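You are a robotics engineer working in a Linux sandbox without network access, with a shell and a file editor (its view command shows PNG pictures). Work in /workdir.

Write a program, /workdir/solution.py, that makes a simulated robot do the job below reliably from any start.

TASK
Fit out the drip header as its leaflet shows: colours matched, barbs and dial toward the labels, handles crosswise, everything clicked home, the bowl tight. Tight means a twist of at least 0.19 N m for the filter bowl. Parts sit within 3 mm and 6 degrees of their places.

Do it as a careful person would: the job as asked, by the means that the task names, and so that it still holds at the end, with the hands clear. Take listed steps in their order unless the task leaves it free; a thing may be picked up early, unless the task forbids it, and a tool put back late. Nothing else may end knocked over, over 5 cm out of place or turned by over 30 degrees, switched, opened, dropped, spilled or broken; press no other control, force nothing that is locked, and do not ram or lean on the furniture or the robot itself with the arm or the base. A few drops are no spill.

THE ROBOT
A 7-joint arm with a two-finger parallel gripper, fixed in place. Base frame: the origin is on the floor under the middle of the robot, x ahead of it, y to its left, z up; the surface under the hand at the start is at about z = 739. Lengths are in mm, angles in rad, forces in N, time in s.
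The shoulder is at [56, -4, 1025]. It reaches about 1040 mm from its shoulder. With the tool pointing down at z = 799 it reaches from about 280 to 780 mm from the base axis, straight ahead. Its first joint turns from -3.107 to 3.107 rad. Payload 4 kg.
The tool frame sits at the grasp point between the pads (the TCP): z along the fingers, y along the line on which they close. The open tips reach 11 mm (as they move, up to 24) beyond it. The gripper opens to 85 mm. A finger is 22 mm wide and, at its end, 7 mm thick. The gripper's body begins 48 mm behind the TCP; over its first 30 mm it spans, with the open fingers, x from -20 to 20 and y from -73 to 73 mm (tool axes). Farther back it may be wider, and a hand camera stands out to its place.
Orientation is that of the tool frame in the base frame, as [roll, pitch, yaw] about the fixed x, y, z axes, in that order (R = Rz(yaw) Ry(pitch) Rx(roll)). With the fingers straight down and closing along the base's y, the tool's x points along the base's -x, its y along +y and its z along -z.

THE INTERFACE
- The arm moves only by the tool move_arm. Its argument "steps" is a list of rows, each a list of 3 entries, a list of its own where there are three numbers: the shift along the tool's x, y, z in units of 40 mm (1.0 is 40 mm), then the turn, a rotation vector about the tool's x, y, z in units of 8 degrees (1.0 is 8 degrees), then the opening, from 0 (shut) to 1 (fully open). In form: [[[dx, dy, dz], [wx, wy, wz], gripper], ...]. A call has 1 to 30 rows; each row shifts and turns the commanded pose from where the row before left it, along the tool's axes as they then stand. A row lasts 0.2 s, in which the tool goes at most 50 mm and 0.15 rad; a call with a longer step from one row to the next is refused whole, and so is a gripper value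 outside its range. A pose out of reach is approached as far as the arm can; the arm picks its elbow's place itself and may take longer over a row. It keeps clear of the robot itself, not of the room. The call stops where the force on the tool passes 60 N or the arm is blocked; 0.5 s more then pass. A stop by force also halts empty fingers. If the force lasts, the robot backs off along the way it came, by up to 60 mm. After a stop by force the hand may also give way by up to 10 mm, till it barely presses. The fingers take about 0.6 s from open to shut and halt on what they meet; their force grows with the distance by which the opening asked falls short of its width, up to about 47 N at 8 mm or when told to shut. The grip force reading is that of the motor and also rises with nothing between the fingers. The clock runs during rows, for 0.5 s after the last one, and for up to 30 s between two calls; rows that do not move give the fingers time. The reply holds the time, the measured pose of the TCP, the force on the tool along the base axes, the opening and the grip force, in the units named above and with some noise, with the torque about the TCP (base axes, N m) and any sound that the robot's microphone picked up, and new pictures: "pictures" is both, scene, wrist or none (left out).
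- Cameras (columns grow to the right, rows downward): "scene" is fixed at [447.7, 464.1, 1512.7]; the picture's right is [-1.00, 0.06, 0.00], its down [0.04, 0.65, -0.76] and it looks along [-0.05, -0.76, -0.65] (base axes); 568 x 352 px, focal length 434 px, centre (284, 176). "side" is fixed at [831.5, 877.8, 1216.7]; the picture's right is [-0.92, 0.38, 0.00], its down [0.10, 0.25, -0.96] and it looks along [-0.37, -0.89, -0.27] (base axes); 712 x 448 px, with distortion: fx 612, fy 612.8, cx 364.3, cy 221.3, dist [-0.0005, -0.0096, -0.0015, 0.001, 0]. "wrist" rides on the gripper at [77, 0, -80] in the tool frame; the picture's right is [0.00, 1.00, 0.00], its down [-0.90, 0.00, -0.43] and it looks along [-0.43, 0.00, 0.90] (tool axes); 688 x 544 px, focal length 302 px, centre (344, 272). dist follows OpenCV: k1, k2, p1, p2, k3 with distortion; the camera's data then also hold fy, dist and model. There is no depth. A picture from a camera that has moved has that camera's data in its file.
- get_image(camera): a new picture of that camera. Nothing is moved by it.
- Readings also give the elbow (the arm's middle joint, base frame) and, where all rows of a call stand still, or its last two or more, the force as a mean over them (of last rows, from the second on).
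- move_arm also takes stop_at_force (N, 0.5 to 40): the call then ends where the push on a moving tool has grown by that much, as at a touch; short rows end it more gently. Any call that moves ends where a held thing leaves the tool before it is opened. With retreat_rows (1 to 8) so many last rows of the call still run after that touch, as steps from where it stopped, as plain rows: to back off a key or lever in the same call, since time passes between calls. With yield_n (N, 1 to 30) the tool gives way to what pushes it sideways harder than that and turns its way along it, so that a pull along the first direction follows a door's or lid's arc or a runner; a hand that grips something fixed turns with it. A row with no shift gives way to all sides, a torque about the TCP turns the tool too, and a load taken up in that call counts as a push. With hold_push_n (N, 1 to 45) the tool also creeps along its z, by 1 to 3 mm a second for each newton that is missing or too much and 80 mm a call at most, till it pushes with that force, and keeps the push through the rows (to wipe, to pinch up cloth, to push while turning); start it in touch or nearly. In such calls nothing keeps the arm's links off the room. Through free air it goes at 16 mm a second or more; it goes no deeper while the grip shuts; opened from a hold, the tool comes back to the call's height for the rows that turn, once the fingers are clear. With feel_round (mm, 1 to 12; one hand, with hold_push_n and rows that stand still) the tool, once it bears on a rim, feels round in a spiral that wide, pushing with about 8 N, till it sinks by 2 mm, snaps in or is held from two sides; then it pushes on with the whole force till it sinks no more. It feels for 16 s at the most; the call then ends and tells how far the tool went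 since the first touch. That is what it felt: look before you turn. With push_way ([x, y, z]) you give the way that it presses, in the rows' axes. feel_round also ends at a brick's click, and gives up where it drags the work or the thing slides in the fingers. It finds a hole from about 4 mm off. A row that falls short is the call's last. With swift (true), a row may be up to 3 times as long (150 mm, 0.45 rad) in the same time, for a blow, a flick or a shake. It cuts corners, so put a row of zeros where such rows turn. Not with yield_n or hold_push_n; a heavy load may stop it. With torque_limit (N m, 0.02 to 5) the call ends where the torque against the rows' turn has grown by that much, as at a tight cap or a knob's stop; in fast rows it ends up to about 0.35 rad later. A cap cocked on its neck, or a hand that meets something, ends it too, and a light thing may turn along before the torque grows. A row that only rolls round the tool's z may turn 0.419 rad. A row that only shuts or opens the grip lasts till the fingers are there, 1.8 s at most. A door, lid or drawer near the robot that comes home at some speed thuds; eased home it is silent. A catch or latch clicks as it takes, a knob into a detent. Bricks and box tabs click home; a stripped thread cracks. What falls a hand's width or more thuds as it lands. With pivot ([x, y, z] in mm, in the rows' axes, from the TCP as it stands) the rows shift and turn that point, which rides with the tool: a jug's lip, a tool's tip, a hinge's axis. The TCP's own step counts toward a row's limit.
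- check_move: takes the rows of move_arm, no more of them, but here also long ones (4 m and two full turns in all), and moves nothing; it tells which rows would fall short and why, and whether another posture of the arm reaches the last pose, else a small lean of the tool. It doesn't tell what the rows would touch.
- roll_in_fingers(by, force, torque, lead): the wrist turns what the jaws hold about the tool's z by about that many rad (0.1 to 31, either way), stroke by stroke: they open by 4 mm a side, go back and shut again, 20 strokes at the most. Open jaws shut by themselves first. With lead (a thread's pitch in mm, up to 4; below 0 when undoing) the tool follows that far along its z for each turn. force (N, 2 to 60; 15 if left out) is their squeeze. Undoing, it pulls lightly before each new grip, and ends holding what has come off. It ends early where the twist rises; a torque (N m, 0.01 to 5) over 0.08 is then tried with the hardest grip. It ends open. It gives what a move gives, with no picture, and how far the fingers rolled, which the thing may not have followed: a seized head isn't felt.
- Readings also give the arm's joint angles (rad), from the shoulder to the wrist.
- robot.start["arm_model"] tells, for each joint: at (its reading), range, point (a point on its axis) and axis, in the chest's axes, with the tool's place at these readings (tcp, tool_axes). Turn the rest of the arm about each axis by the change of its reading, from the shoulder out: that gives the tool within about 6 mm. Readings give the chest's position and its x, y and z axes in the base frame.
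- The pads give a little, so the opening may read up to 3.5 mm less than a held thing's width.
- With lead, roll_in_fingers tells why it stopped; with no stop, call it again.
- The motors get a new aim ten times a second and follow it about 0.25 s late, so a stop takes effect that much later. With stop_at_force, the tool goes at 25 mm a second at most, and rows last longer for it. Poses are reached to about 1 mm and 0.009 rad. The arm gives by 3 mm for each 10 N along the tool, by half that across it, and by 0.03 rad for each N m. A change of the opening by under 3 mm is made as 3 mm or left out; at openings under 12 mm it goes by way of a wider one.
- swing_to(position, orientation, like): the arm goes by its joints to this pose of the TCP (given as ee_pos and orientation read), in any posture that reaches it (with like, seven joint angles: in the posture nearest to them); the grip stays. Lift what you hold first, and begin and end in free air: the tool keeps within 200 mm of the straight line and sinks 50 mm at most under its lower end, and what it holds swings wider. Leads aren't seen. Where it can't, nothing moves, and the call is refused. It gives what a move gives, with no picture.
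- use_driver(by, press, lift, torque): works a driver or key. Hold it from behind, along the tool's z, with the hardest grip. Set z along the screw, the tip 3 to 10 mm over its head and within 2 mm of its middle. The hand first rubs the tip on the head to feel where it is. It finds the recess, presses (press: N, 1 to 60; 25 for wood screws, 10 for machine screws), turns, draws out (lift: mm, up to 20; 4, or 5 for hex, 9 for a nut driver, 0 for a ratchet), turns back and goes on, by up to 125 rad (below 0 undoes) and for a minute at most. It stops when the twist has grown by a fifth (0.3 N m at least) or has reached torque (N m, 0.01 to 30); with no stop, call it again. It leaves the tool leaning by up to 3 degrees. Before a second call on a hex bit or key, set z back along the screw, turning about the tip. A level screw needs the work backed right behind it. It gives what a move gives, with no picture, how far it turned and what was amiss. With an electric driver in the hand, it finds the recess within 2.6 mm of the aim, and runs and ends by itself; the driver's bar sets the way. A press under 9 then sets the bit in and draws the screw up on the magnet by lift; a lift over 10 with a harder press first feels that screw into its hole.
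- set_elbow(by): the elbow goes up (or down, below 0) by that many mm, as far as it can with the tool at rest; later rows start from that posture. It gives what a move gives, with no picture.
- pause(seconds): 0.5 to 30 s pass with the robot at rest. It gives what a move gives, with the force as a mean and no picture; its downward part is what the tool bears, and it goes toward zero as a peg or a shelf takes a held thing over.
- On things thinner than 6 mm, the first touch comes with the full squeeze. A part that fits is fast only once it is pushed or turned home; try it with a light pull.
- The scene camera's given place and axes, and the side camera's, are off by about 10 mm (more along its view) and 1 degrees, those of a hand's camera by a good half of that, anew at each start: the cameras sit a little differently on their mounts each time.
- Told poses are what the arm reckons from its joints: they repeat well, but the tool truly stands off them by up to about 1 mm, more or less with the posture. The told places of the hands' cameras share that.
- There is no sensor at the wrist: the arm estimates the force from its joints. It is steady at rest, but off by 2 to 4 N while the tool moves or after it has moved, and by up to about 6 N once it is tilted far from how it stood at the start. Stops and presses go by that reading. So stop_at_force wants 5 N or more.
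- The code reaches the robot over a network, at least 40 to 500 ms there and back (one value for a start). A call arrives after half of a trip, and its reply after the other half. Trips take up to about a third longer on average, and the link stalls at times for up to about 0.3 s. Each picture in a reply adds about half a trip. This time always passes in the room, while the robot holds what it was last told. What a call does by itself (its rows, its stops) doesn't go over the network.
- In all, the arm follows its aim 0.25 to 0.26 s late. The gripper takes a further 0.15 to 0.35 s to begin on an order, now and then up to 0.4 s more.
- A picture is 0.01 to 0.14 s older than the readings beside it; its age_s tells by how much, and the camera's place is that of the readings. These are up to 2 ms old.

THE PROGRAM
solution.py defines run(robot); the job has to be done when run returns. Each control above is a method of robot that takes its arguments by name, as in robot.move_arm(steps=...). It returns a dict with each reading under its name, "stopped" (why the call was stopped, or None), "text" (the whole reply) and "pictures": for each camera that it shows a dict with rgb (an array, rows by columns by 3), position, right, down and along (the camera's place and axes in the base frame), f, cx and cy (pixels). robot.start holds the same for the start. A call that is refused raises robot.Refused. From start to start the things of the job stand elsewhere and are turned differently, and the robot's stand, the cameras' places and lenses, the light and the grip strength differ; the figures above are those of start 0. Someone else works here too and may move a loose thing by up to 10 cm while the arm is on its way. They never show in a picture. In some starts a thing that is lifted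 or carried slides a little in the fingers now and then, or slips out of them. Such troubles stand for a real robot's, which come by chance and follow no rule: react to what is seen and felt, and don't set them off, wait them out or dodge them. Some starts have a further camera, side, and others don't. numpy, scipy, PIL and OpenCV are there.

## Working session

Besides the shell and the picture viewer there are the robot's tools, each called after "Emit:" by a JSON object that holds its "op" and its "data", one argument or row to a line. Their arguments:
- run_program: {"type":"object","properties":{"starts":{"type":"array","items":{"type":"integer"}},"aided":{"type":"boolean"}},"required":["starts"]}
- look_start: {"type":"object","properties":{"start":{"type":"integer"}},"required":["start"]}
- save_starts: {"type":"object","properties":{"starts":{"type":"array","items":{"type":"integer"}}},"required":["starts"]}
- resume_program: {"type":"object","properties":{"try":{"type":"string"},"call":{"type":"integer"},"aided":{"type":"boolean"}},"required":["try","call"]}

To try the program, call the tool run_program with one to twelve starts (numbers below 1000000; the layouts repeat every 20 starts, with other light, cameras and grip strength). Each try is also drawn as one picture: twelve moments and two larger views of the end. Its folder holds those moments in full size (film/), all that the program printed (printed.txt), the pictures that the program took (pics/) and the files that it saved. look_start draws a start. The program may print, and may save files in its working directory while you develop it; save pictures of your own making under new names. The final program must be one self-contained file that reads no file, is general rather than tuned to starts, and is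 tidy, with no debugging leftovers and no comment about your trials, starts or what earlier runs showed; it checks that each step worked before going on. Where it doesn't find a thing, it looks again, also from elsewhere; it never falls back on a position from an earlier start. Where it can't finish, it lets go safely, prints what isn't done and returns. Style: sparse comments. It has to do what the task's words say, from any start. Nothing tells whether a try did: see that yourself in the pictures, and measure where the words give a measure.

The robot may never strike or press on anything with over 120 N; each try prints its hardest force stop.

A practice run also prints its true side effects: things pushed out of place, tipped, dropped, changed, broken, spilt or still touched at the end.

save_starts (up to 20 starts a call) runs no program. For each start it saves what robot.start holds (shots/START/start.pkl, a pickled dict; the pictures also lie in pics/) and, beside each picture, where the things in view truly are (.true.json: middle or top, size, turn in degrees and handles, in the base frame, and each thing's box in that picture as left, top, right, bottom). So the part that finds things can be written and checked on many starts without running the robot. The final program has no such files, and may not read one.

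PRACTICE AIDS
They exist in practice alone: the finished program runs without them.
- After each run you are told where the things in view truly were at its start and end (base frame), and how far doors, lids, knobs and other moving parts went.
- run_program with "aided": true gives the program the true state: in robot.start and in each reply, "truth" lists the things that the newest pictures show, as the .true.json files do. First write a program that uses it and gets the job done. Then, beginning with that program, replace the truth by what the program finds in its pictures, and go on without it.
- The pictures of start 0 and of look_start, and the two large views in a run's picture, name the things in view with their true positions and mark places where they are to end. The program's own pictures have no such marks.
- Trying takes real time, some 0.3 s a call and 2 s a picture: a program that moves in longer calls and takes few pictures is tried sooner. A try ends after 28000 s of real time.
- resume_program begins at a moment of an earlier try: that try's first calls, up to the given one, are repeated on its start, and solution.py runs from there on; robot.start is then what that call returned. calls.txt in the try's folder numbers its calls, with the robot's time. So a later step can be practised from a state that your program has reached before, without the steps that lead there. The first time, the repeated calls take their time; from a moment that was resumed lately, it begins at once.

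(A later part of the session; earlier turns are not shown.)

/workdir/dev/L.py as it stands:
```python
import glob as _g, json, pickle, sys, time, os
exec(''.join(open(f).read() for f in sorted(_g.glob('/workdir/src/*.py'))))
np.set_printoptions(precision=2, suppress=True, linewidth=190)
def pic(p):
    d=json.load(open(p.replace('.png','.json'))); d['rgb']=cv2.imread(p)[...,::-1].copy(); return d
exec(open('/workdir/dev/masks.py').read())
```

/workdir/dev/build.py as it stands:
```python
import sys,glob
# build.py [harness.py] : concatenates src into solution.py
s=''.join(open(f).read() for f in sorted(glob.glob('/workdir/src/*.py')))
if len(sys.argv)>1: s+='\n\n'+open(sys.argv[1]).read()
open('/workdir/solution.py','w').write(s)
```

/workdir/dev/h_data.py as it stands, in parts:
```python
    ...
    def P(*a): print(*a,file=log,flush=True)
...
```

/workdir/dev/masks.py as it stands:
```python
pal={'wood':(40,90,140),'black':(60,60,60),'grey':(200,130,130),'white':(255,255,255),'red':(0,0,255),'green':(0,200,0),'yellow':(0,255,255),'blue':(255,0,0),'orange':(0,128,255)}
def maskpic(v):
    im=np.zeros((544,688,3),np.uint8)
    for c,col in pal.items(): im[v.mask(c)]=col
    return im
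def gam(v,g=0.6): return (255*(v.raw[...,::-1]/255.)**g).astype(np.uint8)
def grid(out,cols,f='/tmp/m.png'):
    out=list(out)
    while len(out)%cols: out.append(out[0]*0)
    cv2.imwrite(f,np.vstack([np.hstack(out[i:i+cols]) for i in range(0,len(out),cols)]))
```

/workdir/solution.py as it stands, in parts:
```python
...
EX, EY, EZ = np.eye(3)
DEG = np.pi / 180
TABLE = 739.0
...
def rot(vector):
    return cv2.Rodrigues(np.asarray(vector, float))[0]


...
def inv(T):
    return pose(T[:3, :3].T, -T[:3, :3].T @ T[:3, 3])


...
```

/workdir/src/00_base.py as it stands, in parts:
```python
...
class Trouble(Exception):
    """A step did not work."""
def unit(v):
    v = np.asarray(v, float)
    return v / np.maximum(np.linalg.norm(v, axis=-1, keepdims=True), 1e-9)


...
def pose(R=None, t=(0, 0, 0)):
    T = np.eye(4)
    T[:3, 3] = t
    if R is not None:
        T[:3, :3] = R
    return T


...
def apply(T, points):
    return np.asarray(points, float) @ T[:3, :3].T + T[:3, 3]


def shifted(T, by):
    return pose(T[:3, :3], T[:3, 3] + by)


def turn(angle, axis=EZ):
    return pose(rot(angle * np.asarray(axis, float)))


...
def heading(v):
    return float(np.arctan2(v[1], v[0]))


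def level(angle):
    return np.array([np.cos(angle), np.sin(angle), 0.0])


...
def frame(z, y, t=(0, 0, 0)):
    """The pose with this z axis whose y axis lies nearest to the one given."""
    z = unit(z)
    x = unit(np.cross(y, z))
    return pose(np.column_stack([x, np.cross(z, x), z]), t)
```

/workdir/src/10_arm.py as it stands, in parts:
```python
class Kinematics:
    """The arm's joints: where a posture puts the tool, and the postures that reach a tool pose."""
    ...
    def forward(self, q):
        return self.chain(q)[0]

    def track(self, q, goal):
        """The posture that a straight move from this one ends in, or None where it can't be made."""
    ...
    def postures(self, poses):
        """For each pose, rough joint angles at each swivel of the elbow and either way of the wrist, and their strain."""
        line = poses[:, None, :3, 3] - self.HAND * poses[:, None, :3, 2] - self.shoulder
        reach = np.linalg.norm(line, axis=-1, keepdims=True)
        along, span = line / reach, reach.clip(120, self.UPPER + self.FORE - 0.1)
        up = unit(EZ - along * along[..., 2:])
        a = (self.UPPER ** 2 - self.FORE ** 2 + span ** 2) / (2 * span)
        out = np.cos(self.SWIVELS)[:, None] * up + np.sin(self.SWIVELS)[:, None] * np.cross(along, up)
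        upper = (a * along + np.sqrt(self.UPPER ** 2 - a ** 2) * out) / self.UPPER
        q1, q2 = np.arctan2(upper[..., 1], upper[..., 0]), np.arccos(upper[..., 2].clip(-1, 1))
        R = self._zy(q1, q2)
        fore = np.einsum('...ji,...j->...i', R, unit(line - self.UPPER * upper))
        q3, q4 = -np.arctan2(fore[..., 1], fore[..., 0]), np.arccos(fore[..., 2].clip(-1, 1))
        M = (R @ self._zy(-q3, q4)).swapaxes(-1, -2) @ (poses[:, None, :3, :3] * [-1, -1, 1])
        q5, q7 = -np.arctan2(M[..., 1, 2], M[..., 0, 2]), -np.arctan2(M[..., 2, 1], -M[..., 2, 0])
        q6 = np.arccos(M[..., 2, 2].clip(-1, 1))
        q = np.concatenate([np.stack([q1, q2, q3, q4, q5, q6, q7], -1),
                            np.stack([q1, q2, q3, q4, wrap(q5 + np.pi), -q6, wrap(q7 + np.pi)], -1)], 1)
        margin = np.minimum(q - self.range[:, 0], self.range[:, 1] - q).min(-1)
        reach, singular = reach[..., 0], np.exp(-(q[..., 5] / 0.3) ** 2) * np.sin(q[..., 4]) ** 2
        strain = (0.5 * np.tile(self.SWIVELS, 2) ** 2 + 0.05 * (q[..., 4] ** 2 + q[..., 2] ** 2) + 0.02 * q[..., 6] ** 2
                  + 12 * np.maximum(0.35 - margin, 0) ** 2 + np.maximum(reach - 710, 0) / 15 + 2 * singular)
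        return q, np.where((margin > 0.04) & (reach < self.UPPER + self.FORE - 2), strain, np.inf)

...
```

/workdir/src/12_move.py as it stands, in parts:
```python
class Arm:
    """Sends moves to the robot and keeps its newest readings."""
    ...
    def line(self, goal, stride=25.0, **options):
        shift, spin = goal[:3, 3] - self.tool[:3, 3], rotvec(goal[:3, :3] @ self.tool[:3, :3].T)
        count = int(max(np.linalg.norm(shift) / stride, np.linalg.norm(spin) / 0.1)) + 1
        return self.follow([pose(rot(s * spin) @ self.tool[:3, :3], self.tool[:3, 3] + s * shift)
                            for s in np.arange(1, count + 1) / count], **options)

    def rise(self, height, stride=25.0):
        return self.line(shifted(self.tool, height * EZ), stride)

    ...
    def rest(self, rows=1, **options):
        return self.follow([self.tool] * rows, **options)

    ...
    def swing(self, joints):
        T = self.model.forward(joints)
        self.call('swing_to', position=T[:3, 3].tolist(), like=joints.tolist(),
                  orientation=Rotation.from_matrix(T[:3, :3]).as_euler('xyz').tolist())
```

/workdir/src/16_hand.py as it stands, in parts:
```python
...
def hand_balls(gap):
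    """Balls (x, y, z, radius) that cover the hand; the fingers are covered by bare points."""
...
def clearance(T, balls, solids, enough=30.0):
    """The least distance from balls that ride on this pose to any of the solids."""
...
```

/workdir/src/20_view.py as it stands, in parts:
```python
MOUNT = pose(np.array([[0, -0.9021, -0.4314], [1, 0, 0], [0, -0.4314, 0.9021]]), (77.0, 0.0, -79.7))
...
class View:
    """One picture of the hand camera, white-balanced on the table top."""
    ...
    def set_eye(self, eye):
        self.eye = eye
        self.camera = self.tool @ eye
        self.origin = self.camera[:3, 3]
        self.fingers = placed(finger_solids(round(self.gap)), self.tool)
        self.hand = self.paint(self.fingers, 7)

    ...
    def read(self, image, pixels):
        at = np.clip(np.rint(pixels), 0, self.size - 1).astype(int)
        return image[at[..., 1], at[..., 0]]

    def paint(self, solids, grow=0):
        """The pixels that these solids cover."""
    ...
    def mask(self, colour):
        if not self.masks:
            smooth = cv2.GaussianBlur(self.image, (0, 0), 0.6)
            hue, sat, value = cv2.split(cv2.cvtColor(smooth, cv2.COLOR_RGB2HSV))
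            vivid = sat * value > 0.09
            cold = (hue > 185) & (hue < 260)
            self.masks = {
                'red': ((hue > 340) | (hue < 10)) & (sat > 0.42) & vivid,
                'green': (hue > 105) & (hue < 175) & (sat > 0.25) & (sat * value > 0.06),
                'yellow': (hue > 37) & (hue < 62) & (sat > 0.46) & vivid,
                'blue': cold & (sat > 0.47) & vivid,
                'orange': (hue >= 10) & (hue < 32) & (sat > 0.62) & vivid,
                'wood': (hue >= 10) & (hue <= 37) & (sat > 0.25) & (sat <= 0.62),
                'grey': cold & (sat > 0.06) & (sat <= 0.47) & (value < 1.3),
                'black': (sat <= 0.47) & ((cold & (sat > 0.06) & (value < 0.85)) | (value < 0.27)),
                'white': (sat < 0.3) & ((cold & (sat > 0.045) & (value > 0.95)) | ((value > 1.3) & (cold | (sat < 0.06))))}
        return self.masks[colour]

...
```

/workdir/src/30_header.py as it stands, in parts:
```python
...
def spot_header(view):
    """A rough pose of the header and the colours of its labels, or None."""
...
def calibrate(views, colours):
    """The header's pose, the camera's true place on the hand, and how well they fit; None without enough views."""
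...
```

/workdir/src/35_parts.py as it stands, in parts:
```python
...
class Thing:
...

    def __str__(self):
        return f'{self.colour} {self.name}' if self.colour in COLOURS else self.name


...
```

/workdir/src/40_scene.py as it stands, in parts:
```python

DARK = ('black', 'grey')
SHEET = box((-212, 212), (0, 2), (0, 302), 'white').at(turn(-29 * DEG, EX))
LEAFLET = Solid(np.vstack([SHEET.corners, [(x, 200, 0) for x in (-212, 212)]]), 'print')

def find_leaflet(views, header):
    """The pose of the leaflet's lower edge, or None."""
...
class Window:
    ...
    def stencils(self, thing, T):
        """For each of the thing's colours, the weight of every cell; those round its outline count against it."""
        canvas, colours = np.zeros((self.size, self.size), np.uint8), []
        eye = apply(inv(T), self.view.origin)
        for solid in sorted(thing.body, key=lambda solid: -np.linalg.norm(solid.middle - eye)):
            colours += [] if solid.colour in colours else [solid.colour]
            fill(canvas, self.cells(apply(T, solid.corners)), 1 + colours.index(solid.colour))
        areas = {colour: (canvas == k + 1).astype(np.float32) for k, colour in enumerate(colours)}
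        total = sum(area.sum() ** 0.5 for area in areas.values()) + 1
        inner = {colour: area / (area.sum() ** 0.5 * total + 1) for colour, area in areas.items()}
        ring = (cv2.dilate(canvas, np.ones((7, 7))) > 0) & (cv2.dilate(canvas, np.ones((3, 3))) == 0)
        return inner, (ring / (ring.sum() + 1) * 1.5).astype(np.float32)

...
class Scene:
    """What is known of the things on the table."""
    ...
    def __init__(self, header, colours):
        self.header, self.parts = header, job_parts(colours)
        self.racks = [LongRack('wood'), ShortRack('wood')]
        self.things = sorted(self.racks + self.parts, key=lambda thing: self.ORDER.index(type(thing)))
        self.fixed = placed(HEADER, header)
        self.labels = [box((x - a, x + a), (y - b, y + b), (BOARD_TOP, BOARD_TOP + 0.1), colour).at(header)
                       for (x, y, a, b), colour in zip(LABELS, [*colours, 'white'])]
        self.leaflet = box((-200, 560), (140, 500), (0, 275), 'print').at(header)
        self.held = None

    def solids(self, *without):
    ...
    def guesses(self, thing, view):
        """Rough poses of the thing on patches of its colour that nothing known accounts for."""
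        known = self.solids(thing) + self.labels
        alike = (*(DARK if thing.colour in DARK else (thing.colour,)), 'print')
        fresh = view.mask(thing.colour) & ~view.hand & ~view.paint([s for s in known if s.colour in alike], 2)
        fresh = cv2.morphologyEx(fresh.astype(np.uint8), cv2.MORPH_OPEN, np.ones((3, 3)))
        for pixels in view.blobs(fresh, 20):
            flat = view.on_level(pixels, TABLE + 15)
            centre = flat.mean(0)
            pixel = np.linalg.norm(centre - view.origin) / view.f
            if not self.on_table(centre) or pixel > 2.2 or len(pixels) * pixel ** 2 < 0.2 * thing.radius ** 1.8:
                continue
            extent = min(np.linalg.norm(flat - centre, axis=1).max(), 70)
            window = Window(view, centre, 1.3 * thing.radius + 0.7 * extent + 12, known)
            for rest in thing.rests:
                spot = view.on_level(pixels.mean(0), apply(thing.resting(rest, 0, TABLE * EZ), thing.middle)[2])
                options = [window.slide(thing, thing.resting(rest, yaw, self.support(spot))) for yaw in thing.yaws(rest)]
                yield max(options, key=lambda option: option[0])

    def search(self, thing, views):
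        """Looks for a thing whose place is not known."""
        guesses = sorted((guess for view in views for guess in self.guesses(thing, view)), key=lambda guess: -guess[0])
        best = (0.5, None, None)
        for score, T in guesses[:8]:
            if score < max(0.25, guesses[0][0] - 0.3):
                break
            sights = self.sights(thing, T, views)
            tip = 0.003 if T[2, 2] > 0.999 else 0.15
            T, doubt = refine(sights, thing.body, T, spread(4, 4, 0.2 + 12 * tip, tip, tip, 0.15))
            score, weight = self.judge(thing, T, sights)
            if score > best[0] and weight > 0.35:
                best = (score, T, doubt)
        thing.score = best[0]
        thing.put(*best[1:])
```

View /tmp/m.png

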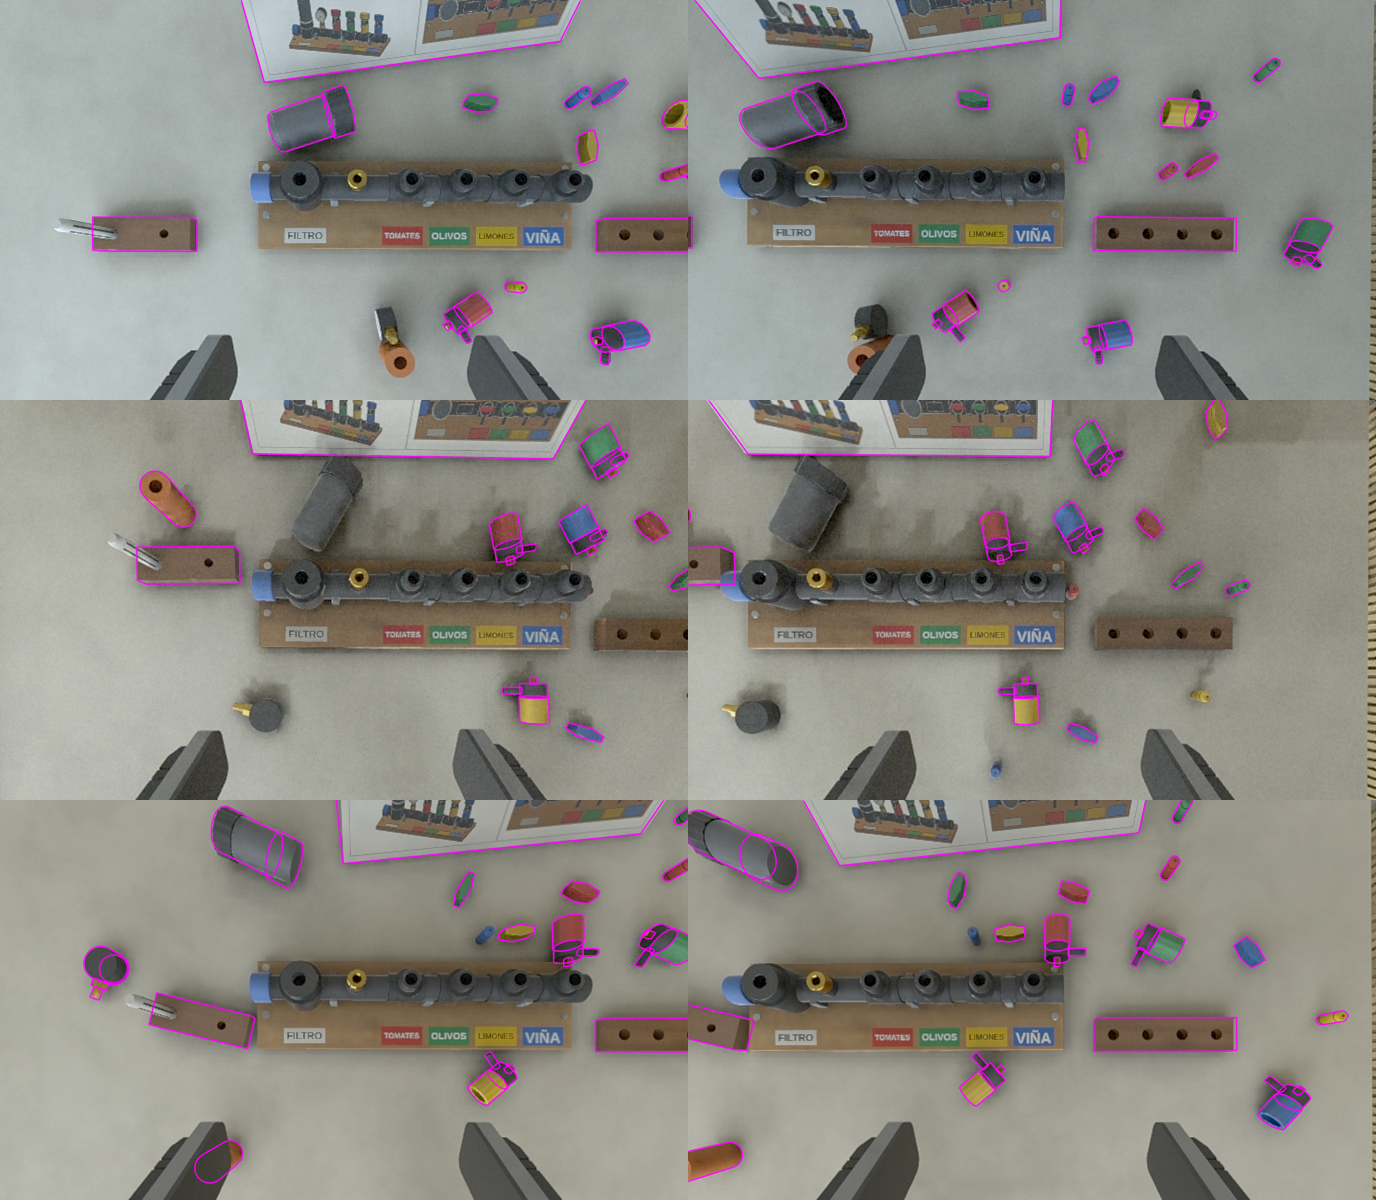

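```bash
cd /workdir && python3 - <<'E'
p='/workdir/src/40_scene.py'; s=open(p).read()
s=s.replace("""        areas = {colour: (canvas == k + 1).astype(np.float32) for k, colour in enumerate(colours)}
""","""        areas = {colour: cv2.erode((canvas == k + 1).astype(np.float32), CROSS) for k, colour in enumerate(colours)}
""")
s=s.replace("DARK = ('black', 'grey')\n","DARK = ('black', 'grey')\nCROSS = cv2.getStructuringElement(cv2.MORPH_CROSS, (3, 3))\n")
s=s.replace("""                yield max(options, key=lambda option: option[0])
""","""                best = max(range(len(options)), key=lambda k: options[k][0])
                yield options[best]
                if rest[0] % 180 and not thing.turns:
                    yield options[best - len(options) // 2]
""")
s=s.replace("for score, T in guesses[:8]:","tried = []\n        for score, T in guesses:")
s=s.replace("""            if score < max(0.25, guesses[0][0] - 0.3):
                break
""","""            if score < max(0.25, guesses[0][0] - 0.3) or len(tried) == 7:
                break
            if any(thing.apart(T, other) < 6 for other in tried):
                continue
            tried.append(T)
""")
open(p,'w').write(s)
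p='/workdir/src/35_parts.py'; s=open(p).read()
s=s.replace("""    def __str__(self):""","""    def apart(self, A, B):
        \"\"\"How far two poses of it differ, at its ends and, unless it is round, at its sides.\"\"\"
        ends = np.array([(0, 0, 0), (0, 0, self.corners[:, 2].max()), (self.turns and 20, 0, 0)])
        return min(np.linalg.norm(apply(A @ turn(2 * np.pi * k / max(self.turns, 1)), ends) - apply(B, ends), axis=1).max()
                   for k in range(max(self.turns, 1)))

    def __str__(self):""")
open(p,'w').write(s)
p='/workdir/src/20_view.py'; s=open(p).read()
s=s.replace("(sat > 0.25) & (sat <= 0.62),","(sat > 0.2) & (sat * value < 0.5),")
s=s.replace("'orange': (hue >= 10) & (hue < 32) & (sat > 0.62) & vivid,","'orange': (hue > 5) & (hue < 32) & (sat > 0.6) & vivid,")
open(p,'w').write(s)
E
python3 dev/t_scene.py 0 5 6 10 13 14 | awk '{printf "%s |", $0} NR%3==0{print ""}' | tr -s ' '
python3 - <<'E'
exec(open('/workdir/dev/L.py').read())
cal=pickle.load(open('dev/cal004b.pkl','rb')); out=[]
for s,k in ((0,1),(5,2),(6,2),(14,2)):
    H,pics=pickle.load(open(f'runs/004_start{s}/data.pkl','rb'))
    p=[p for tag,gap,p,T in pics if tag=='survey'][k]; v=View(p,85,cal[s][1])
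    m=maskpic(v); m[cv2.morphologyEx(v.hand.astype(np.uint8),cv2.MORPH_GRADIENT,CROSS)>0]=(255,0,255); out.append(m)
grid(out,2)
E
```

```text
0 leaflet [150.08 187.83 -0.27] [-0.02 0.62 8.68] 0.3 | long rack 0.87 0.4 [502.68 -57.82 1.19] | short rack 0.78 0.2 [-218.69 -58.96 1.14] |
 disc pack 0.52 0.5 [-0.13 0.32 -0.12] 0 0 | red tap 0.8 3.4 [-0.59 0.79 -1.57] 91 90 | green tap 0.73 2.7 [0.11 0.91 0.5 ] 89 90 |
 yellow tap 0.76 4.0 [-0.84 1.05 0.14] 91 90 | blue tap 0.81 3.5 [-0.9 0.67 -1.38] 89 90 | bowl 0.66 1.3 [-0.5 0.22 -0.28] 91 92 |
 gauge 0.73 6.1 [-0.39 0.02 -1.04] 167 165 | spine MISSING 0.4 | red handle 0.86 0.5 [-0.99 0.62 0.48] 0 0 |
 green handle 0.88 0.7 [-1. 1.3 0.26] 0 0 | yellow handle 0.75 0.8 [0.35 1.74 0.15] 0 0 | blue handle 0.82 0.8 [-0.71 1.12 0.2 ] 0 0 |
 red cartridge 0.89 0.2 [-0.54 0.48 0.01] 0 0 | green cartridge 0.91 0.2 [-0.69 0.71 0.02] 0 0 | yellow cartridge 0.86 0.3 [-0.21 0.71 -0.09] 0 0 |
 blue cartridge 0.88 0.5 [-0.94 0.45 -0.01] 0 0 |5 leaflet [133.47 193.37 0.96] [-0.47 -0.92 -0.76] 0.3 | long rack 0.7 0.4 [500.95 -57.16 0.32] |
 short rack 0.68 0.2 [-160.48 33.62 0.29] | disc pack 0.86 0.5 [-0.14 0.3 0.01] 0 0 | red tap 0.75 4.0 [ 0.67 -0.18 -1.55] 90 88 |
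 green tap 0.76 3.4 [ 0.18 0.38 -0.04] 90 90 | yellow tap 0.74 2.5 [ 0.78 0.61 -0.7 ] 90 90 | blue tap 0.75 4.0 [ 0.69 -0.23 -0.49] 90 90 |
 bowl 0.58 1.6 [ 1.85 -2.12 -0.27] 93 92 | gauge 0.57 10.0 [-0.15 0.51 -1.15] 89 90 | spine 0.54 1.0 [-3.25 5.25 12.98] 0 0 |
 red handle 0.84 0.5 [0.1 0.9 0.47] 0 0 | green handle 0.8 0.4 [0.23 0.77 0.5 ] 0 0 | yellow handle 0.81 0.3 [0.57 1.26 0.47] 0 0 |
 blue handle 0.69 0.8 [0.94 0.32 0.47] 0 0 | red cartridge 0.64 0.3 [0.42 0.02 0.05] 0 0 | green cartridge 0.79 0.1 [0.65 0.66 0.02] 0 0 |
 yellow cartridge 0.79 0.1 [-0.02 0.06 0.01] 0 0 | blue cartridge 0.61 0.3 [-0.17 1.16 0.01] 0 0 |6 leaflet [263.02 206.34 0.81] [-0.39 0.4 6.21] 0.3 |
 long rack 0.89 0.4 [502.63 -57.56 0.13] | short rack 0.82 0.2 [-139.84 -39.28 0.14] | disc pack 0.87 0.6 [ 1. -0.39 0.08] 0 0 |
 red tap 0.65 4.6 [0.34 0.11 1.12] 88 88 | green tap 0.79 3.3 [-0.66 0.38 0.6 ] 90 90 | yellow tap 0.76 4.3 [0.33 0.13 0.04] 91 90 |
 blue tap 0.82 3.5 [-0.39 1.24 0.63] 92 90 | bowl 0.68 1.3 [ 0.99 -0.95 0.86] 91 92 | gauge 0.76 4.8 [ 0.99 -0.49 -0.23] 90 90 |
 spine MISSING 0.4 | red handle 0.89 0.4 [ 0.39 -0.36 0.52] 0 0 | green handle 0.79 0.5 [0.85 0.07 0.56] 0 0 |
 yellow handle 0.85 0.5 [ 0.15 -0.2 0.52] 0 0 | blue handle 0.9 0.4 [-0.11 0.4 0.49] 0 0 | red cartridge 0.87 0.2 [ 0.6 -0.46 0.14] 0 0 |
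 green cartridge 0.85 0.1 [-0.17 0.18 0.04] 0 0 | yellow cartridge 0.9 0.1 [-0.34 -0.73 0. ] 0 0 | blue cartridge 0.67 0.2 [ 1.1 -0.23 0.16] 0 0 |
10 leaflet [194.61 203.69 0.45] [-0.34 1.11 -0.26] 0.2 | long rack MISSING 0.4 | short rack MISSING 0.4 |
 disc pack 0.5 0.5 [ 0.48 0.42 -0.09] 0 0 | red tap 0.74 4.3 [ 1.08 -0.15 0.79] 90 90 | green tap 0.79 3.2 [ 0.7 0.18 -1.7 ] 90 90 |
 yellow tap 0.68 2.9 [ 1.38 -0.13 -1.16] 91 90 | blue tap 0.69 4.1 [ 0.98 -0.89 -1.31] 91 90 | bowl 0.5 1.5 [1.12 0.69 0.03] 93 92 |
 gauge MISSING 5.5 | spine 0.75 0.9 [ 538.58 -686. -44.99] 85 0 | red handle 0.61 0.7 [ 0.66 -0.19 0.42] 0 0 |
 green handle 0.91 0.5 [ 0.48 -0.32 0.48] 0 0 | yellow handle 0.79 0.6 [ 1.06 -0.33 0.47] 0 0 | blue handle 0.86 0.4 [0.34 0.47 0.45] 0 0 |
 red cartridge 0.75 0.2 [ 0.24 -0.08 -0.03] 0 0 | green cartridge 0.63 0.4 [ 0.22 -0.41 0.08] 0 0 | yellow cartridge MISSING 0.4 |
 blue cartridge 0.86 0.4 [ 0.48 -0.13 0.08] 0 0 |13 leaflet [135.71 181.22 0.41] [-0.23 -0.84 -2.46] 0.2 | long rack 0.86 0.2 [500.89 -57.4 -0.65] |
 short rack 0.8 0.2 [-166.48 -146.25 -0.57] | disc pack 0.92 0.3 [0.37 0.33 0.07] 0 0 | red tap 0.85 2.0 [-0.67 1.09 1.32] 91 90 |
 green tap 0.83 1.2 [ 0.35 0.73 -0.26] 90 90 | yellow tap 0.85 4.1 [-0.32 0.72 0.51] 90 90 | blue tap 0.82 4.2 [-0.37 0.16 0.83] 87 88 |
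 bowl 0.71 1.7 [-0.03 0.95 1.14] 92 92 | gauge 0.59 9.0 [-0.28 -0.05 0.54] 89 90 | spine 0.54 0.3 [ 113.47 -264.21 -29.1 ] 89 0 |
 red handle 0.88 0.1 [0.92 0.62 0.5 ] 0 0 | green handle 0.79 0.2 [-0.25 0.77 0.5 ] 0 0 | yellow handle 0.9 0.3 [-0.09 0.66 0.65] 0 0 |
 blue handle 0.66 0.5 [-0.02 0.75 0.5 ] 0 0 | red cartridge 0.87 0.1 [-0.2 -1.15 -0. ] 0 0 | green cartridge 0.88 0.1 [-0.05 1.42 0.06] 0 0 |
 yellow cartridge 0.86 0.0 [ 1.72 0.45 -0. ] 0 0 | blue cartridge 0.8 0.1 [-0.08 -0.05 0.08] 0 0 |14 leaflet [ 38.04 177.96 0.6 ] [-0.26 -0.86 6.23] 0.2 |
 long rack 0.71 0.2 [500.54 -56.91 -0.54] | short rack 0.72 0.2 [-205.97 -153.31 -0.48] | disc pack 0.87 0.5 [-0.48 -0.24 0.06] 0 0 |
 red tap 0.65 2.3 [-0.37 0.47 -1.35] 94 92 | green tap 0.7 1.5 [0.07 0.75 0.37] 88 90 | yellow tap 0.71 3.8 [-0.22 -0.21 0.78] 91 90 |
 blue tap 0.77 1.8 [-0.49 0.34 0.8 ] 91 90 | bowl MISSING 1.3 | gauge 0.56 7.6 [ 0.07 -0.19 0.3 ] 91 90 |
 spine MISSING 0.9 | red handle 0.86 0.3 [ 0.13 -0.18 0.46] 0 0 | green handle 0.88 0.3 [ 0.71 -2.42 0.5 ] 0 0 |
 yellow handle 0.8 0.7 [ 0.27 -0.38 0.65] 0 0 | blue handle 0.79 0.5 [-0.08 0.7 0.56] 0 0 | red cartridge 0.7 0.3 [ 0.32 -0.3 0.09] 0 0 |
 green cartridge 0.78 0.2 [-0.6 0.43 0.02] 0 0 | yellow cartridge 0.82 0.2 [ 0.42 -0.88 0.02] 0 0 | blue cartridge 0.84 0.3 [-0.55 0.16 0.03] 0 0 |
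```

View /tmp/m.png

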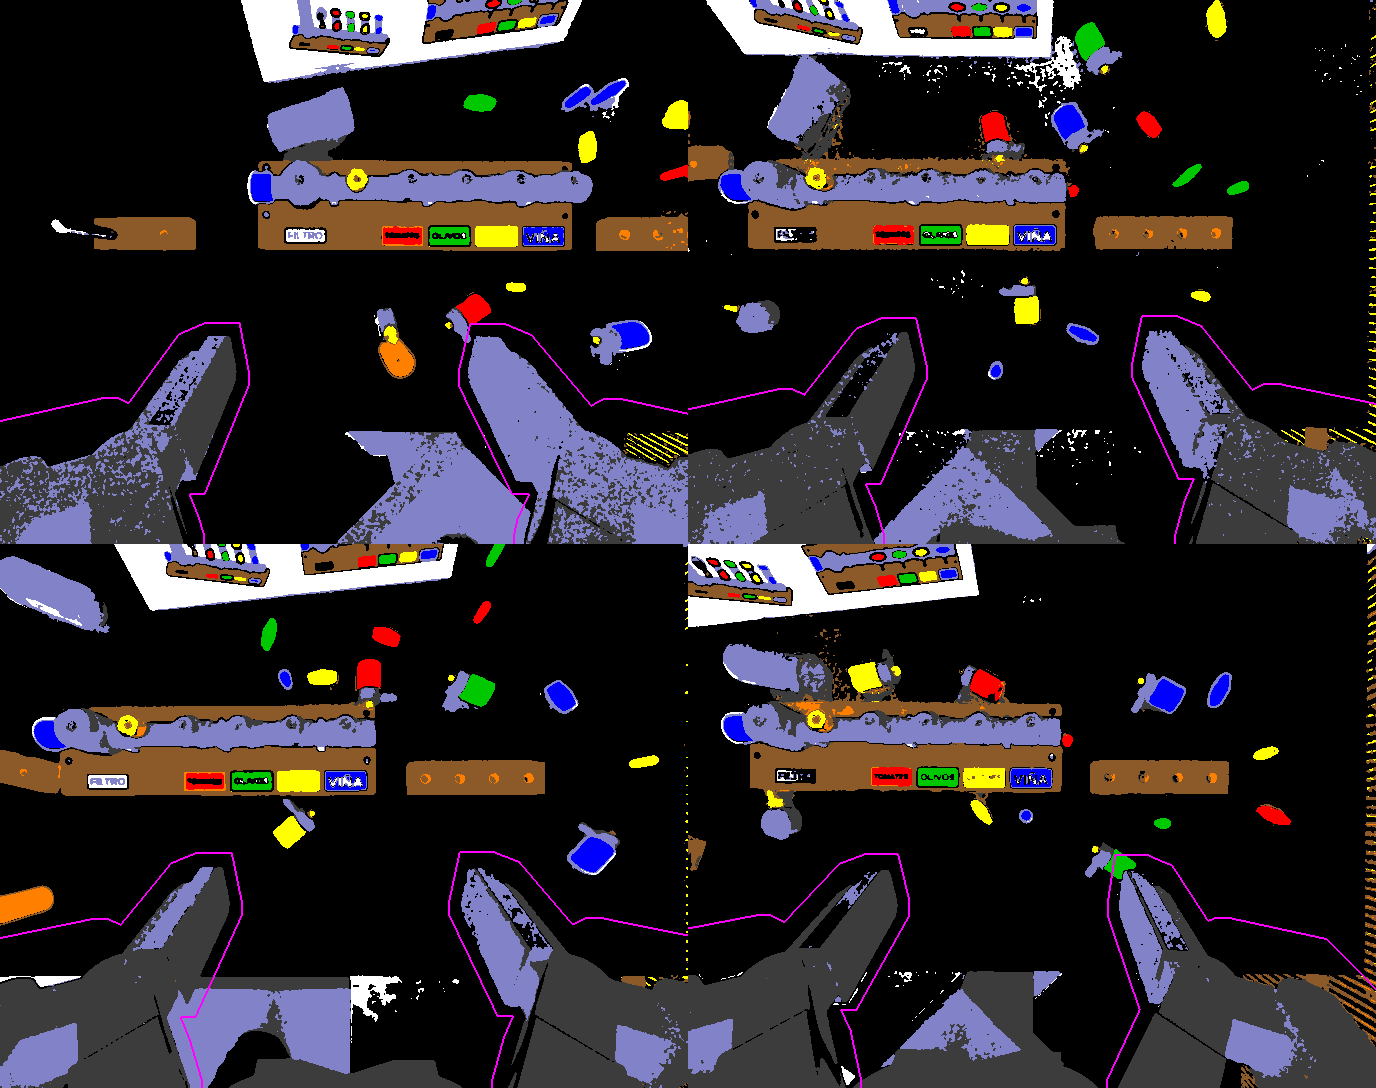

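```bash
cd /workdir && python3 - <<'E'
exec(open('/workdir/dev/L.py').read())
for s in range(20):
    st=pickle.load(open(f'shots/{s}/start.pkl','rb')); r=[]
    for c,p in st['pictures'].items():
        h=spot_header(View(p,85,MOUNT)); r.append((c,None if h is None else (h[0][:2,3].round().tolist(),round(heading(h[0][:3,0])/DEG))))
    print(s,np.array(st['joint angles']),np.array(st['ee_pos']).round(),r)
E
head -3 runs/004_start10/log.txt runs/004_start14/log.txt; head -5 runs/004_start10/calls.txt | cut -c1-250
```

```text
0 [-0.82  0.32  0.01  1.5  -0.    1.32 -2.31] [ 357. -322. 1036.] [('scene', ([573.0, -229.0], -134)), ('wrist', ([574.0, -218.0], -135)), ('side', None)]
1 [-0.63  0.43 -1.11  1.57  0.39  1.39  2.62] [ 457.   52. 1048.] [('scene', ([534.0, 141.0], -89)), ('wrist', ([511.0, 158.0], -89)), ('side', None)]
2 [-0.56  0.27  0.2   1.62 -0.06  1.26 -2.37] [ 373. -270. 1024.] [('scene', None), ('wrist', ([540.0, -255.0], -135)), ('side', ([530.0, -273.0], -134))]
3 [ 0.2   0.51  0.77  1.41 -0.35  1.36 -2.57] [ 528. -128. 1013.] [('scene', ([540.0, -276.0], -134)), ('wrist', None), ('side', None)]
4 [ 0.31  0.46  0.83  1.48 -0.34  1.36 -2.6 ] [ 510. -102. 1022.] [('scene', None), ('wrist', ([510.0, 149.0], -90)), ('side', None)]
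5 [-1.14  0.19  0.02  1.55 -0.01  1.4  -1.97] [ 216. -358. 1075.] [('scene', ([573.0, -215.0], -135)), ('wrist', ([569.0, -225.0], -135)), ('side', ([574.0, -225.0], -135))]
6 [-0.18  0.3  -0.81  1.57  0.22  1.37  2.49] [ 417.  163. 1057.] [('scene', None), ('wrist', ([506.0, 200.0], -90)), ('side', None)]
7 [-1.53  0.14  0.02  1.55 -0.    1.46 -1.59] [  72. -369. 1097.] [('scene', None), ('wrist', ([577.0, -208.0], -135)), ('side', ([567.0, -239.0], -135))]
8 [-0.69  0.58 -1.4   1.37  0.58  1.65  2.51] [ 478.   38. 1098.] [('scene', ([528.0, 108.0], -90)), ('wrist', ([509.0, 101.0], -90)), ('side', ([516.0, 78.0], -91))]
9 [-0.84  0.25  0.03  1.42 -0.01  1.47 -2.27] [ 334. -317. 1090.] [('scene', ([492.0, -311.0], -135)), ('wrist', ([502.0, -289.0], -134)), ('side', None)]
10 [ 2.21 -0.89  1.34  1.67  0.87  1.68  2.27] [ 460.  -11. 1025.] [('scene', None), ('wrist', ([510.0, 545.0], -90)), ('side', ([514.0, 535.0], -90))]
11 [-0.58  0.26  0.41  1.39 -0.1   1.51 -2.15] [ 327. -323. 1103.] [('scene', None), ('wrist', ([574.0, 206.0], -91)), ('side', None)]
12 [ 2.06 -0.74  1.4   1.53  0.73  1.71  2.56] [ 456.  -65. 1081.] [('scene', None), ('wrist', ([565.0, 155.0], -90)), ('side', None)]
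13 [ 0.25  0.41  0.84  1.46 -0.31  1.41 -2.53] [ 487. -137. 1047.] [('scene', None), ('wrist', ([566.0, 295.0], -90)), ('side', ([551.0, 311.0], -87))]
14 [ 2.17 -0.77  1.41  1.6   0.76  1.66  2.41] [ 460.  -19. 1055.] [('scene', None), ('wrist', None), ('side', ([570.0, -215.0], -135))]
15 [ 0.56  0.46 -0.16  1.26  0.07  1.42  2.43] [ 452.  302. 1047.] [('scene', None), ('wrist', ([518.0, 255.0], -90)), ('side', None)]
16 [-0.16  0.47  0.61  1.27 -0.27  1.48 -2.4 ] [ 486. -244. 1059.] [('scene', None), ('wrist', ([610.0, -264.0], -135)), ('side', ([587.0, -244.0], -134))]
17 [-0.07  0.22  0.32  1.5  -0.07  1.44 -2.75] [ 443. -123. 1083.] [('scene', ([508.0, 262.0], -89)), ('wrist', ([518.0, 246.0], -90)), ('side', None)]
18 [-0.48  0.58 -1.13  1.39  0.52  1.49  2.52] [ 508.   76. 1047.] [('scene', None), ('wrist', ([516.0, 354.0], -90)), ('side', None)]
19 [-0.68  0.39 -1.39  1.48  0.38  1.58  2.45] [ 411.  101. 1114.] [('scene', ([487.0, 215.0], -89)), ('wrist', ([507.0, 252.0], -90)), ('side', ([498.0, 236.0], -91))]
==> runs/004_start10/log.txt <==
swing dt 12.5 dq 4.74 err [ 0.29 -0.01 -0.1 ] [ 0.03  0.05 -0.25] q [-2.53  0.26 -2.51  1.87  0.29  1.06 -0.31] 0.17 None [-0.8, 2.4, -1.4] 8809
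header [517.32 547.09 739.  ] -89.76468006636493
unreach

==> runs/004_start14/log.txt <==
swing dt 12.4 dq 4.7 err [-0.01  0.07  0.09] [ 0.25 -0.06 -0.09] q [-2.53  0.26 -2.51  1.87  0.29  1.06 -0.31] 0.17 None [0.3, 0.3, -2.8] 8808
header [ 576.67 -217.46  739.  ] -134.75397338284847
swing dt 8.3 dq 2.68 err [-0.44 -0.1   0.22] [-0.17 -0.12 -0.32] q [ 0.28  0.45 -0.    1.31  0.42  1.18 -1.18] 0.01 None [-0.7, 0.1, -1.4] 8820
1 12.5 s swing_to
2 12.6 s get_image
3 12.8 s get_image
4 22.8 s swing_to
5 22.9 s get_image
```

```bash
cd /workdir && python3 - <<'E'
p='/workdir/src/10_arm.py'; s=open(p).read()
s=s.replace("""        q1, q2 = np.arctan2(upper[..., 1], upper[..., 0]), np.arccos(upper[..., 2].clip(-1, 1))
""","""        ahead = np.where((upper * along)[..., :2].sum(-1) < 0, -1, 1)
        q1, q2 = np.arctan2(ahead * upper[..., 1], ahead * upper[..., 0]), ahead * np.arccos(upper[..., 2].clip(-1, 1))
""")
open(p,'w').write(s)
p='/workdir/src/20_view.py'; s=open(p).read()
s=s.replace("self.hand = self.paint(self.fingers, 7)","self.hand = self.paint(self.fingers, 3)")
open(p,'w').write(s)
p='/workdir/src/40_scene.py'; s=open(p).read()
s=s.replace("""        self.held = None
""","""        self.bounds = [box((800, 900), (-900, 600), (-100, 900), 'print').at(header),
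                       box((-900, 900), (520, 600), (-100, 900), 'print').at(header)]
""")
open(p,'w').write(s)
E
cat > src/55_pilot.py <<'E'


class Pilot:
    """Takes the hand from place to place past what the scene holds, and takes its pictures."""

    def __init__(self, robot):
        self.robot, self.arm = robot, Arm(robot)
        self.model = self.arm.model
        self.column = rod(60, TABLE - 50, self.model.shoulder[2] + 60, 'print', 12).at(pose(t=self.model.shoulder * [1, 1, 0]))
        self.eye, self.white, self.scene = MOUNT, None, None
        self.held, self.hold = None, None  # the part in the fingers, and its pose in the tool's frame

    def picture(self):
        return View(self.robot.get_image(camera='wrist')['pictures']['wrist'], self.arm.gap, self.eye, self.white)

    def obstacles(self, *without):
        return [self.column] + (self.scene.solids(*without) + self.scene.bounds if self.scene else [])

    def load(self):
        """Balls round the hand and what it holds."""
        balls = hand_balls(round(self.arm.gap))
        if self.held:
            balls = np.vstack([balls, np.column_stack([apply(self.hold, self.held.balls[:, :3]), self.held.balls[:, 3]])])
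        return balls

    def legs(self, a, b):
        """Postures from one to another, close enough for the robot to swing straight from each to the next."""
        path = np.array([self.model.forward(q)[:3, 3] for q in np.linspace(a, b, 7)])
        stray = np.linalg.norm(path - np.linspace(path[0], path[-1], 7), axis=1).max()
        if stray < 150 and path[:, 2].min() > path[[0, -1], 2].min() - 35:
            return [b]
        return self.legs(a, (a + b) / 2) + self.legs((a + b) / 2, b)

    def route(self, joints):
        """How far to rise first, and the postures to swing through to end over this one, clear of everything."""
        balls, solids, goal = self.load(), self.obstacles(self.held), self.model.forward(joints)

        def clear(q):
            T = self.model.forward(q)
            return (apply(T, balls[:, :3])[:, 2] - balls[:, 3]).min() > TABLE + 55 and clearance(T, balls, solids) > room

        def passable(a, b):
            count = int(np.abs((b - a) * [9, 9, 8, 7, 4, 5, 2]).sum() * 3) + 3
            return all(clear(a + (b - a) * (k * 0.618 % 1)) for k in range(1, count))

        lifts = (0, 30, 60, 100, 150, 210, 290)
        for room in (14, 5):
            starts, ends = ({lift: q for lift in lifts
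                             if (q := self.model.track(low, shifted(T, lift * EZ))) is not None and clear(q)}
                            for low, T in ((self.arm.joints, self.arm.tool), (joints, goal)))
            for up, down, tuck in sorted(itertools.product(starts, ends, (0, 0.2, 0.45)),
                                         key=lambda way: way[0] + way[1] + 700 * way[2]):
                way = [starts[up], ends[down]]
                if tuck:
                    way.insert(1, np.mean(way, 0) - tuck * np.array([0, 1, 0, -0.3, 0, -0.7, 0]))
                if all(passable(a, b) for a, b in zip(way, way[1:])):
                    return up, [q for a, b in zip(way, way[1:]) for q in self.legs(a, b)]
        raise Trouble('there is no free way there')

    def travel(self, joints):
        goal, (up, way) = self.model.forward(joints), self.route(joints)
        arrived = self.arm.rise(up, 35) if up else True
        for q in way:
            near = np.abs(q - self.arm.joints).max() < 0.35 and self.model.track(self.arm.joints, self.model.forward(q))
            if not arrived:
                break
            if near is False or near is None or np.abs(near - q).max() > 0.1:
                arrived = self.arm.swing(q)
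            else:
                arrived = self.arm.line(self.model.forward(q), 35)
        if arrived and np.linalg.norm(goal[:3, 3] - self.arm.tool[:3, 3]) > 5:
            arrived = self.arm.line(goal, 30)
        if not arrived:
            raise Trouble(f'the arm stopped on its way: {self.arm.stopped}')

    def look(self, spot, target, roll=None):
        """A picture of the target from as near this spot as is easy, with the last joint near the roll if given."""
        inward = unit((self.model.shoulder + 520 * unit((spot - self.model.shoulder) * [1, 1, 0]) - spot) * [1, 1, 0])
        poses, costs = [], []
        for pull, lift, yaw in itertools.product(range(0, 320, 40), (0, 60, 140), np.arange(12) * np.pi / 6):
            origin = spot + pull * inward + lift * EZ
            poses.append(frame(target - origin, level(yaw), origin) @ turn(-13 * DEG, EX) @ inv(self.eye))
            costs.append(pull / 60 + lift / 50)
        q, strain = self.model.postures(np.array(poses))
        cost = strain + np.array(costs)[:, None] + 0.15 * np.abs(q - self.arm.joints).max(-1)
        if roll is not None:
            cost += (q[..., 6] - roll) ** 2
        solids, balls = self.obstacles(self.held), self.load()
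        for k in np.argsort(cost.min(1))[:np.isfinite(cost.min(1)).sum()]:
            joints = self.model.track(q[k, cost[k].argmin()], poses[k])
            if joints is not None and clearance(poses[k], balls, solids) > 20:
                self.travel(joints)
                return self.picture()
        raise Trouble('there is no place to look from')
E
python3 - <<'E'
p='/workdir/src/12_move.py'; s=open(p).read()
s=s.replace("""as_euler('xyz').tolist())
""","""as_euler('xyz').tolist())
        return not self.stopped
""")
open(p,'w').write(s)
p='/workdir/src/55_pilot.py'; s=open(p).read()
a=s.index("    def travel(");b=s.index("    def look(")
s=s[:a]+'''    def glide(self, joints):
        """Swings to a posture, or goes straight where that comes to the same."""
        goal = self.model.forward(joints)
        if np.abs(joints - self.arm.joints).max() < 0.35:
            straight = self.model.track(self.arm.joints, goal)
            if straight is not None and np.abs(straight - joints).max() < 0.1:
                return self.arm.line(goal, 35)
        return self.arm.swing(joints)

    def travel(self, joints):
        goal, (up, way) = self.model.forward(joints), self.route(joints)
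        if not ((not up or self.arm.rise(up, 35)) and all(self.glide(q) for q in way)
                and (np.linalg.norm(goal[:3, 3] - self.arm.tool[:3, 3]) < 5 or self.arm.line(goal, 30))):
            raise Trouble(f'the arm stopped on its way: {self.arm.stopped}')

'''+s[b:]
open(p,'w').write(s)
E
cat > src/60_survey.py <<'E'


CLOSE_LOOKS = [((40, -90, 260), (120, -30, 15), 1.4), ((160, -140, 260), (160, -40, 15), 0.0),
               ((290, -90, 260), (210, -30, 15), -1.4)]
WIDE_LOOKS = [(530, -160), (530, 150), (170, 130), (-190, 150), (-190, -160), (170, -190)]


def first_sight(pilot):
    """A rough pose of the header and its labels' colours, from the start's pictures or else by looking round."""
    pictures = pilot.robot.start['pictures']
    for name in sorted(pictures, key=lambda name: name != 'wrist'):
        if spotted := spot_header(View(pictures[name], pilot.arm.gap, MOUNT)):
            return spotted
    foot = pilot.model.shoulder * [1, 1, 0]
    for far, bearing in itertools.product((500, 620), (0, 0.45, -0.45, 0.9)):
        view = pilot.look(foot + 400 * level(bearing) + (TABLE + 420) * EZ, foot + far * level(bearing) + TABLE * EZ, 0.0)
        if spotted := spot_header(view):
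            return spotted
    raise Trouble('the header is not to be seen')


def wide_looks(pilot, lean=(0, 0, 0)):
    header = pilot.scene.header
    return [pilot.look(apply(header, np.add((x, y, 390), lean)), apply(header, (x, y, 0)), 0.0) for x, y in WIDE_LOOKS]


def survey(pilot):
    """Finds the header, the camera's true place, the leaflet and the things on the table."""
    header, colours = first_sight(pilot)
    pilot.scene, views = Scene(header, colours), []
    for attempt in range(3):
        lean = np.array([20, -30, 25]) * attempt
        views += [pilot.look(apply(header, spot + lean), apply(header, target), roll) for spot, target, roll in CLOSE_LOOKS]
        views += wide_looks(pilot, lean)
        fitted = calibrate(views, colours)
        if fitted and fitted[2] > 0.85:
            break
    else:
        raise Trouble('the camera could not be lined up with the header')
    header, pilot.eye, _ = fitted
    pilot.white = np.median([view.white for view in views], 0)
    pilot.scene = scene = Scene(header, colours)
    for view in views:
        view.set_eye(pilot.eye)
    if (leaflet := find_leaflet(views, header)) is not None:
        scene.leaflet = LEAFLET.at(leaflet)
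    return views
E
cat > dev/fake.py <<'E'
class Fake:
    """kinematic stand-in for the robot"""
    class Refused(Exception): pass
    def __init__(s,n):
        s.start=pickle.load(open(f'/workdir/shots/{n%20}/start.pkl','rb')); s.K=Kinematics(s.start); s.q=np.array(s.start['joint angles']); s.gap=85.; s.t=0; s.log=[]
    def rep(s,st=None):
        T=s.K.forward(s.q); return {'ee_pos':T[:3,3],'orientation':Rotation.from_matrix(T[:3,:3]).as_euler('xyz'),'joint angles':s.q.copy(),'finger_gap':s.gap,'wrist_force':[0,0,0],'ft_torque':[0,0,0],'stopped':st,'text':'','time':s.t}
    def swing_to(s,position,orientation,like):
        d=np.abs(np.array(like)-s.q).max(); s.t+=2+d/.45; s.q=np.array(like); s.log.append(f'S{d:.1f}'); return s.rep()
    def move_arm(s,steps,**k):
        T=s.K.forward(s.q); s.t+=.7+.2*len(steps); s.log.append(f'r{len(steps)}')
        for d,w,g in steps:
            T=T@pose(rot(np.array(w)*8*DEG),np.array(d)*40); q=s.K.track(s.q,T); s.gap=g*85
            if q is None: return s.rep('short')
            s.q=q
        return s.rep()
E
python3 - <<'E'
exec(open('/workdir/dev/L.py').read()); exec(open('/workdir/dev/fake.py').read())
Pilot.picture=lambda s:(s.arm.tool@s.eye)[:3,3]
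for n in range(20):
    r=Fake(n); P=Pilot(r); H,c=first_sight(P); P.scene=Scene(H,c); t=time.time()
    v=[P.look(apply(H,s),apply(H,tg),ro) for s,tg,ro in CLOSE_LOOKS]+wide_looks(P)
    w=np.array([s for s,_,_ in CLOSE_LOOKS]+[(x,y,390) for x,y in WIDE_LOOKS])
    print(n,round(time.time()-t,1),round(r.t),' '.join(r.log),np.linalg.norm(apply(inv(H),v)-w,axis=1).round().astype(int))
E
```

```text
0 1.0 50 S3.7 S1.1 S1.1 S0.8 S0.8 S1.2 S1.1 S0.5 S1.0 S0.7 S0.6 [ 0  0  0  0  0  0 40  0  0]
1 1.1 51 S1.4 S1.1 S1.1 r2 S1.3 S1.3 S0.9 S1.0 S0.8 r1 S0.8 r1 S0.9 S0.9 [0 0 0 0 0 0 0 0 0]
2 1.0 54 S3.9 S1.1 S1.1 r2 S1.0 S1.0 S1.4 S1.2 S0.6 r1 S0.9 S0.7 S0.6 [ 0  0  0  0  0  0 40  0  0]
3 1.0 55 S3.8 r1 S1.0 S1.0 r2 S1.2 S1.2 S1.5 S0.8 S0.4 S0.8 r1 S1.2 S0.7 [ 0  0  0  0 40  0  0  0  0]
4 1.1 55 S3.8 S1.1 S1.1 r2 S1.1 S1.1 S1.4 S1.0 S0.8 r1 S0.8 r1 S0.9 S0.5 [0 0 0 0 0 0 0 0 0]
5 0.8 49 S3.4 S1.1 S1.1 S0.8 S0.8 S1.2 S0.7 S0.4 S1.0 S0.7 S0.6 [ 0  0  0  0 40  0 40  0  0]
6 0.9 51 S0.8 r1 S1.2 S1.2 r3 S1.3 S1.3 S1.0 S0.9 S0.9 r1 S0.8 r1 S1.0 S0.7 [0 0 0 0 0 0 0 0 0]
7 0.9 49 S3.0 S1.1 S1.1 S0.8 S0.8 S1.2 S1.0 S0.5 S1.0 S0.7 S0.8 [ 0  0  0  0  0  0 40  0  0]
8 1.0 46 S1.4 S1.0 S1.0 S1.0 S1.0 S1.3 S0.6 S0.5 r1 S0.9 r1 S0.9 S0.6 [ 0  0  0  0 40  0  0  0  0]
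9 0.9 52 S3.4 S0.9 S0.9 S1.1 S1.1 S1.5 S0.8 S0.7 r1 S0.5 r1 S1.0 S0.8 [ 0  0  0  0 40  0  0  0  0]
10 0.7 41 S0.8 S0.8 S1.1 S1.3 S1.4 S0.8 S0.6 r1 S0.5 r1 S0.4 S1.0 [  0   0   0   0   0   0 120  40   0]
11 1.0 51 S3.3 S1.2 S1.2 S1.0 S1.0 S1.2 S1.5 S0.7 r1 S0.5 S0.7 S0.6 [ 0  0  0  0  0  0 40  0  0]
12 1.0 50 S1.0 S1.0 S1.0 S1.0 S1.2 S1.2 S0.9 S0.7 S0.5 S0.8 r1 S1.2 S1.0 [ 0  0  0  0 40  0  0  0  0]
13 1.0 53 S4.1 S1.1 S1.1 S0.8 S0.8 S1.4 S1.0 S0.5 r1 S0.8 r2 S0.8 S0.7 [ 0  0  0  0  0  0 40  0  0]
14 1.1 45 S2.0 S0.9 S0.9 S0.8 S0.8 S1.2 S0.7 S0.5 S1.0 S0.7 S0.6 [ 0  0  0  0 40  0 40  0  0]
15 1.0 45 S0.9 S1.2 S1.2 S1.0 S1.0 S1.0 S0.9 S0.9 r1 S0.5 S0.6 S0.7 [ 0  0  0  0  0  0 40  0  0]
16 1.0 52 S3.9 S1.2 S1.2 S1.0 S1.0 r2 S1.2 S0.8 S0.4 S0.7 S1.0 S0.7 [ 0  0  0  0 40  0 40  0  0]
17 1.0 53 S4.3 S1.2 S1.2 S1.0 S1.0 S1.1 S0.9 S0.9 r1 S0.5 r1 S0.6 S0.7 [ 0  0  0  0  0  0 40  0  0]
18 1.1 48 S1.2 S1.1 S1.1 S0.8 S0.8 S1.6 S0.8 S0.6 r1 S1.0 r2 S0.7 S0.8 [ 0  0  0  0  0  0 40  0  0]
19 1.0 47 S1.4 S1.2 S1.2 S1.0 S1.0 S1.1 S0.9 S0.9 r1 S0.5 r1 S0.6 S0.7 [ 0  0  0  0  0  0 40  0  0]
```

```bash
cd /workdir && cat > dev/h_survey.py <<'E'
import pickle
def run(robot):
    P=Pilot(robot); views=survey(P); H=P.scene.header
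    th={t['name']:t for t in robot.start['truth']}
    for n in ('filter bowl','pressure gauge','filter spine','red line tap'):
        if n in th:
            c=np.array(th[n]['centre']); side=level(np.random.default_rng(int(abs(c[0]))).uniform(0,6.28))
            try: P.look(c*[1,1,0]+(TABLE+230)*EZ+70*side,c)
            except Trouble as e: print(n,e)
    pickle.dump((H,P.eye),open('cal.pkl','wb'))
E
python3 dev/build.py dev/h_survey.py
```

```text
(no output)
```

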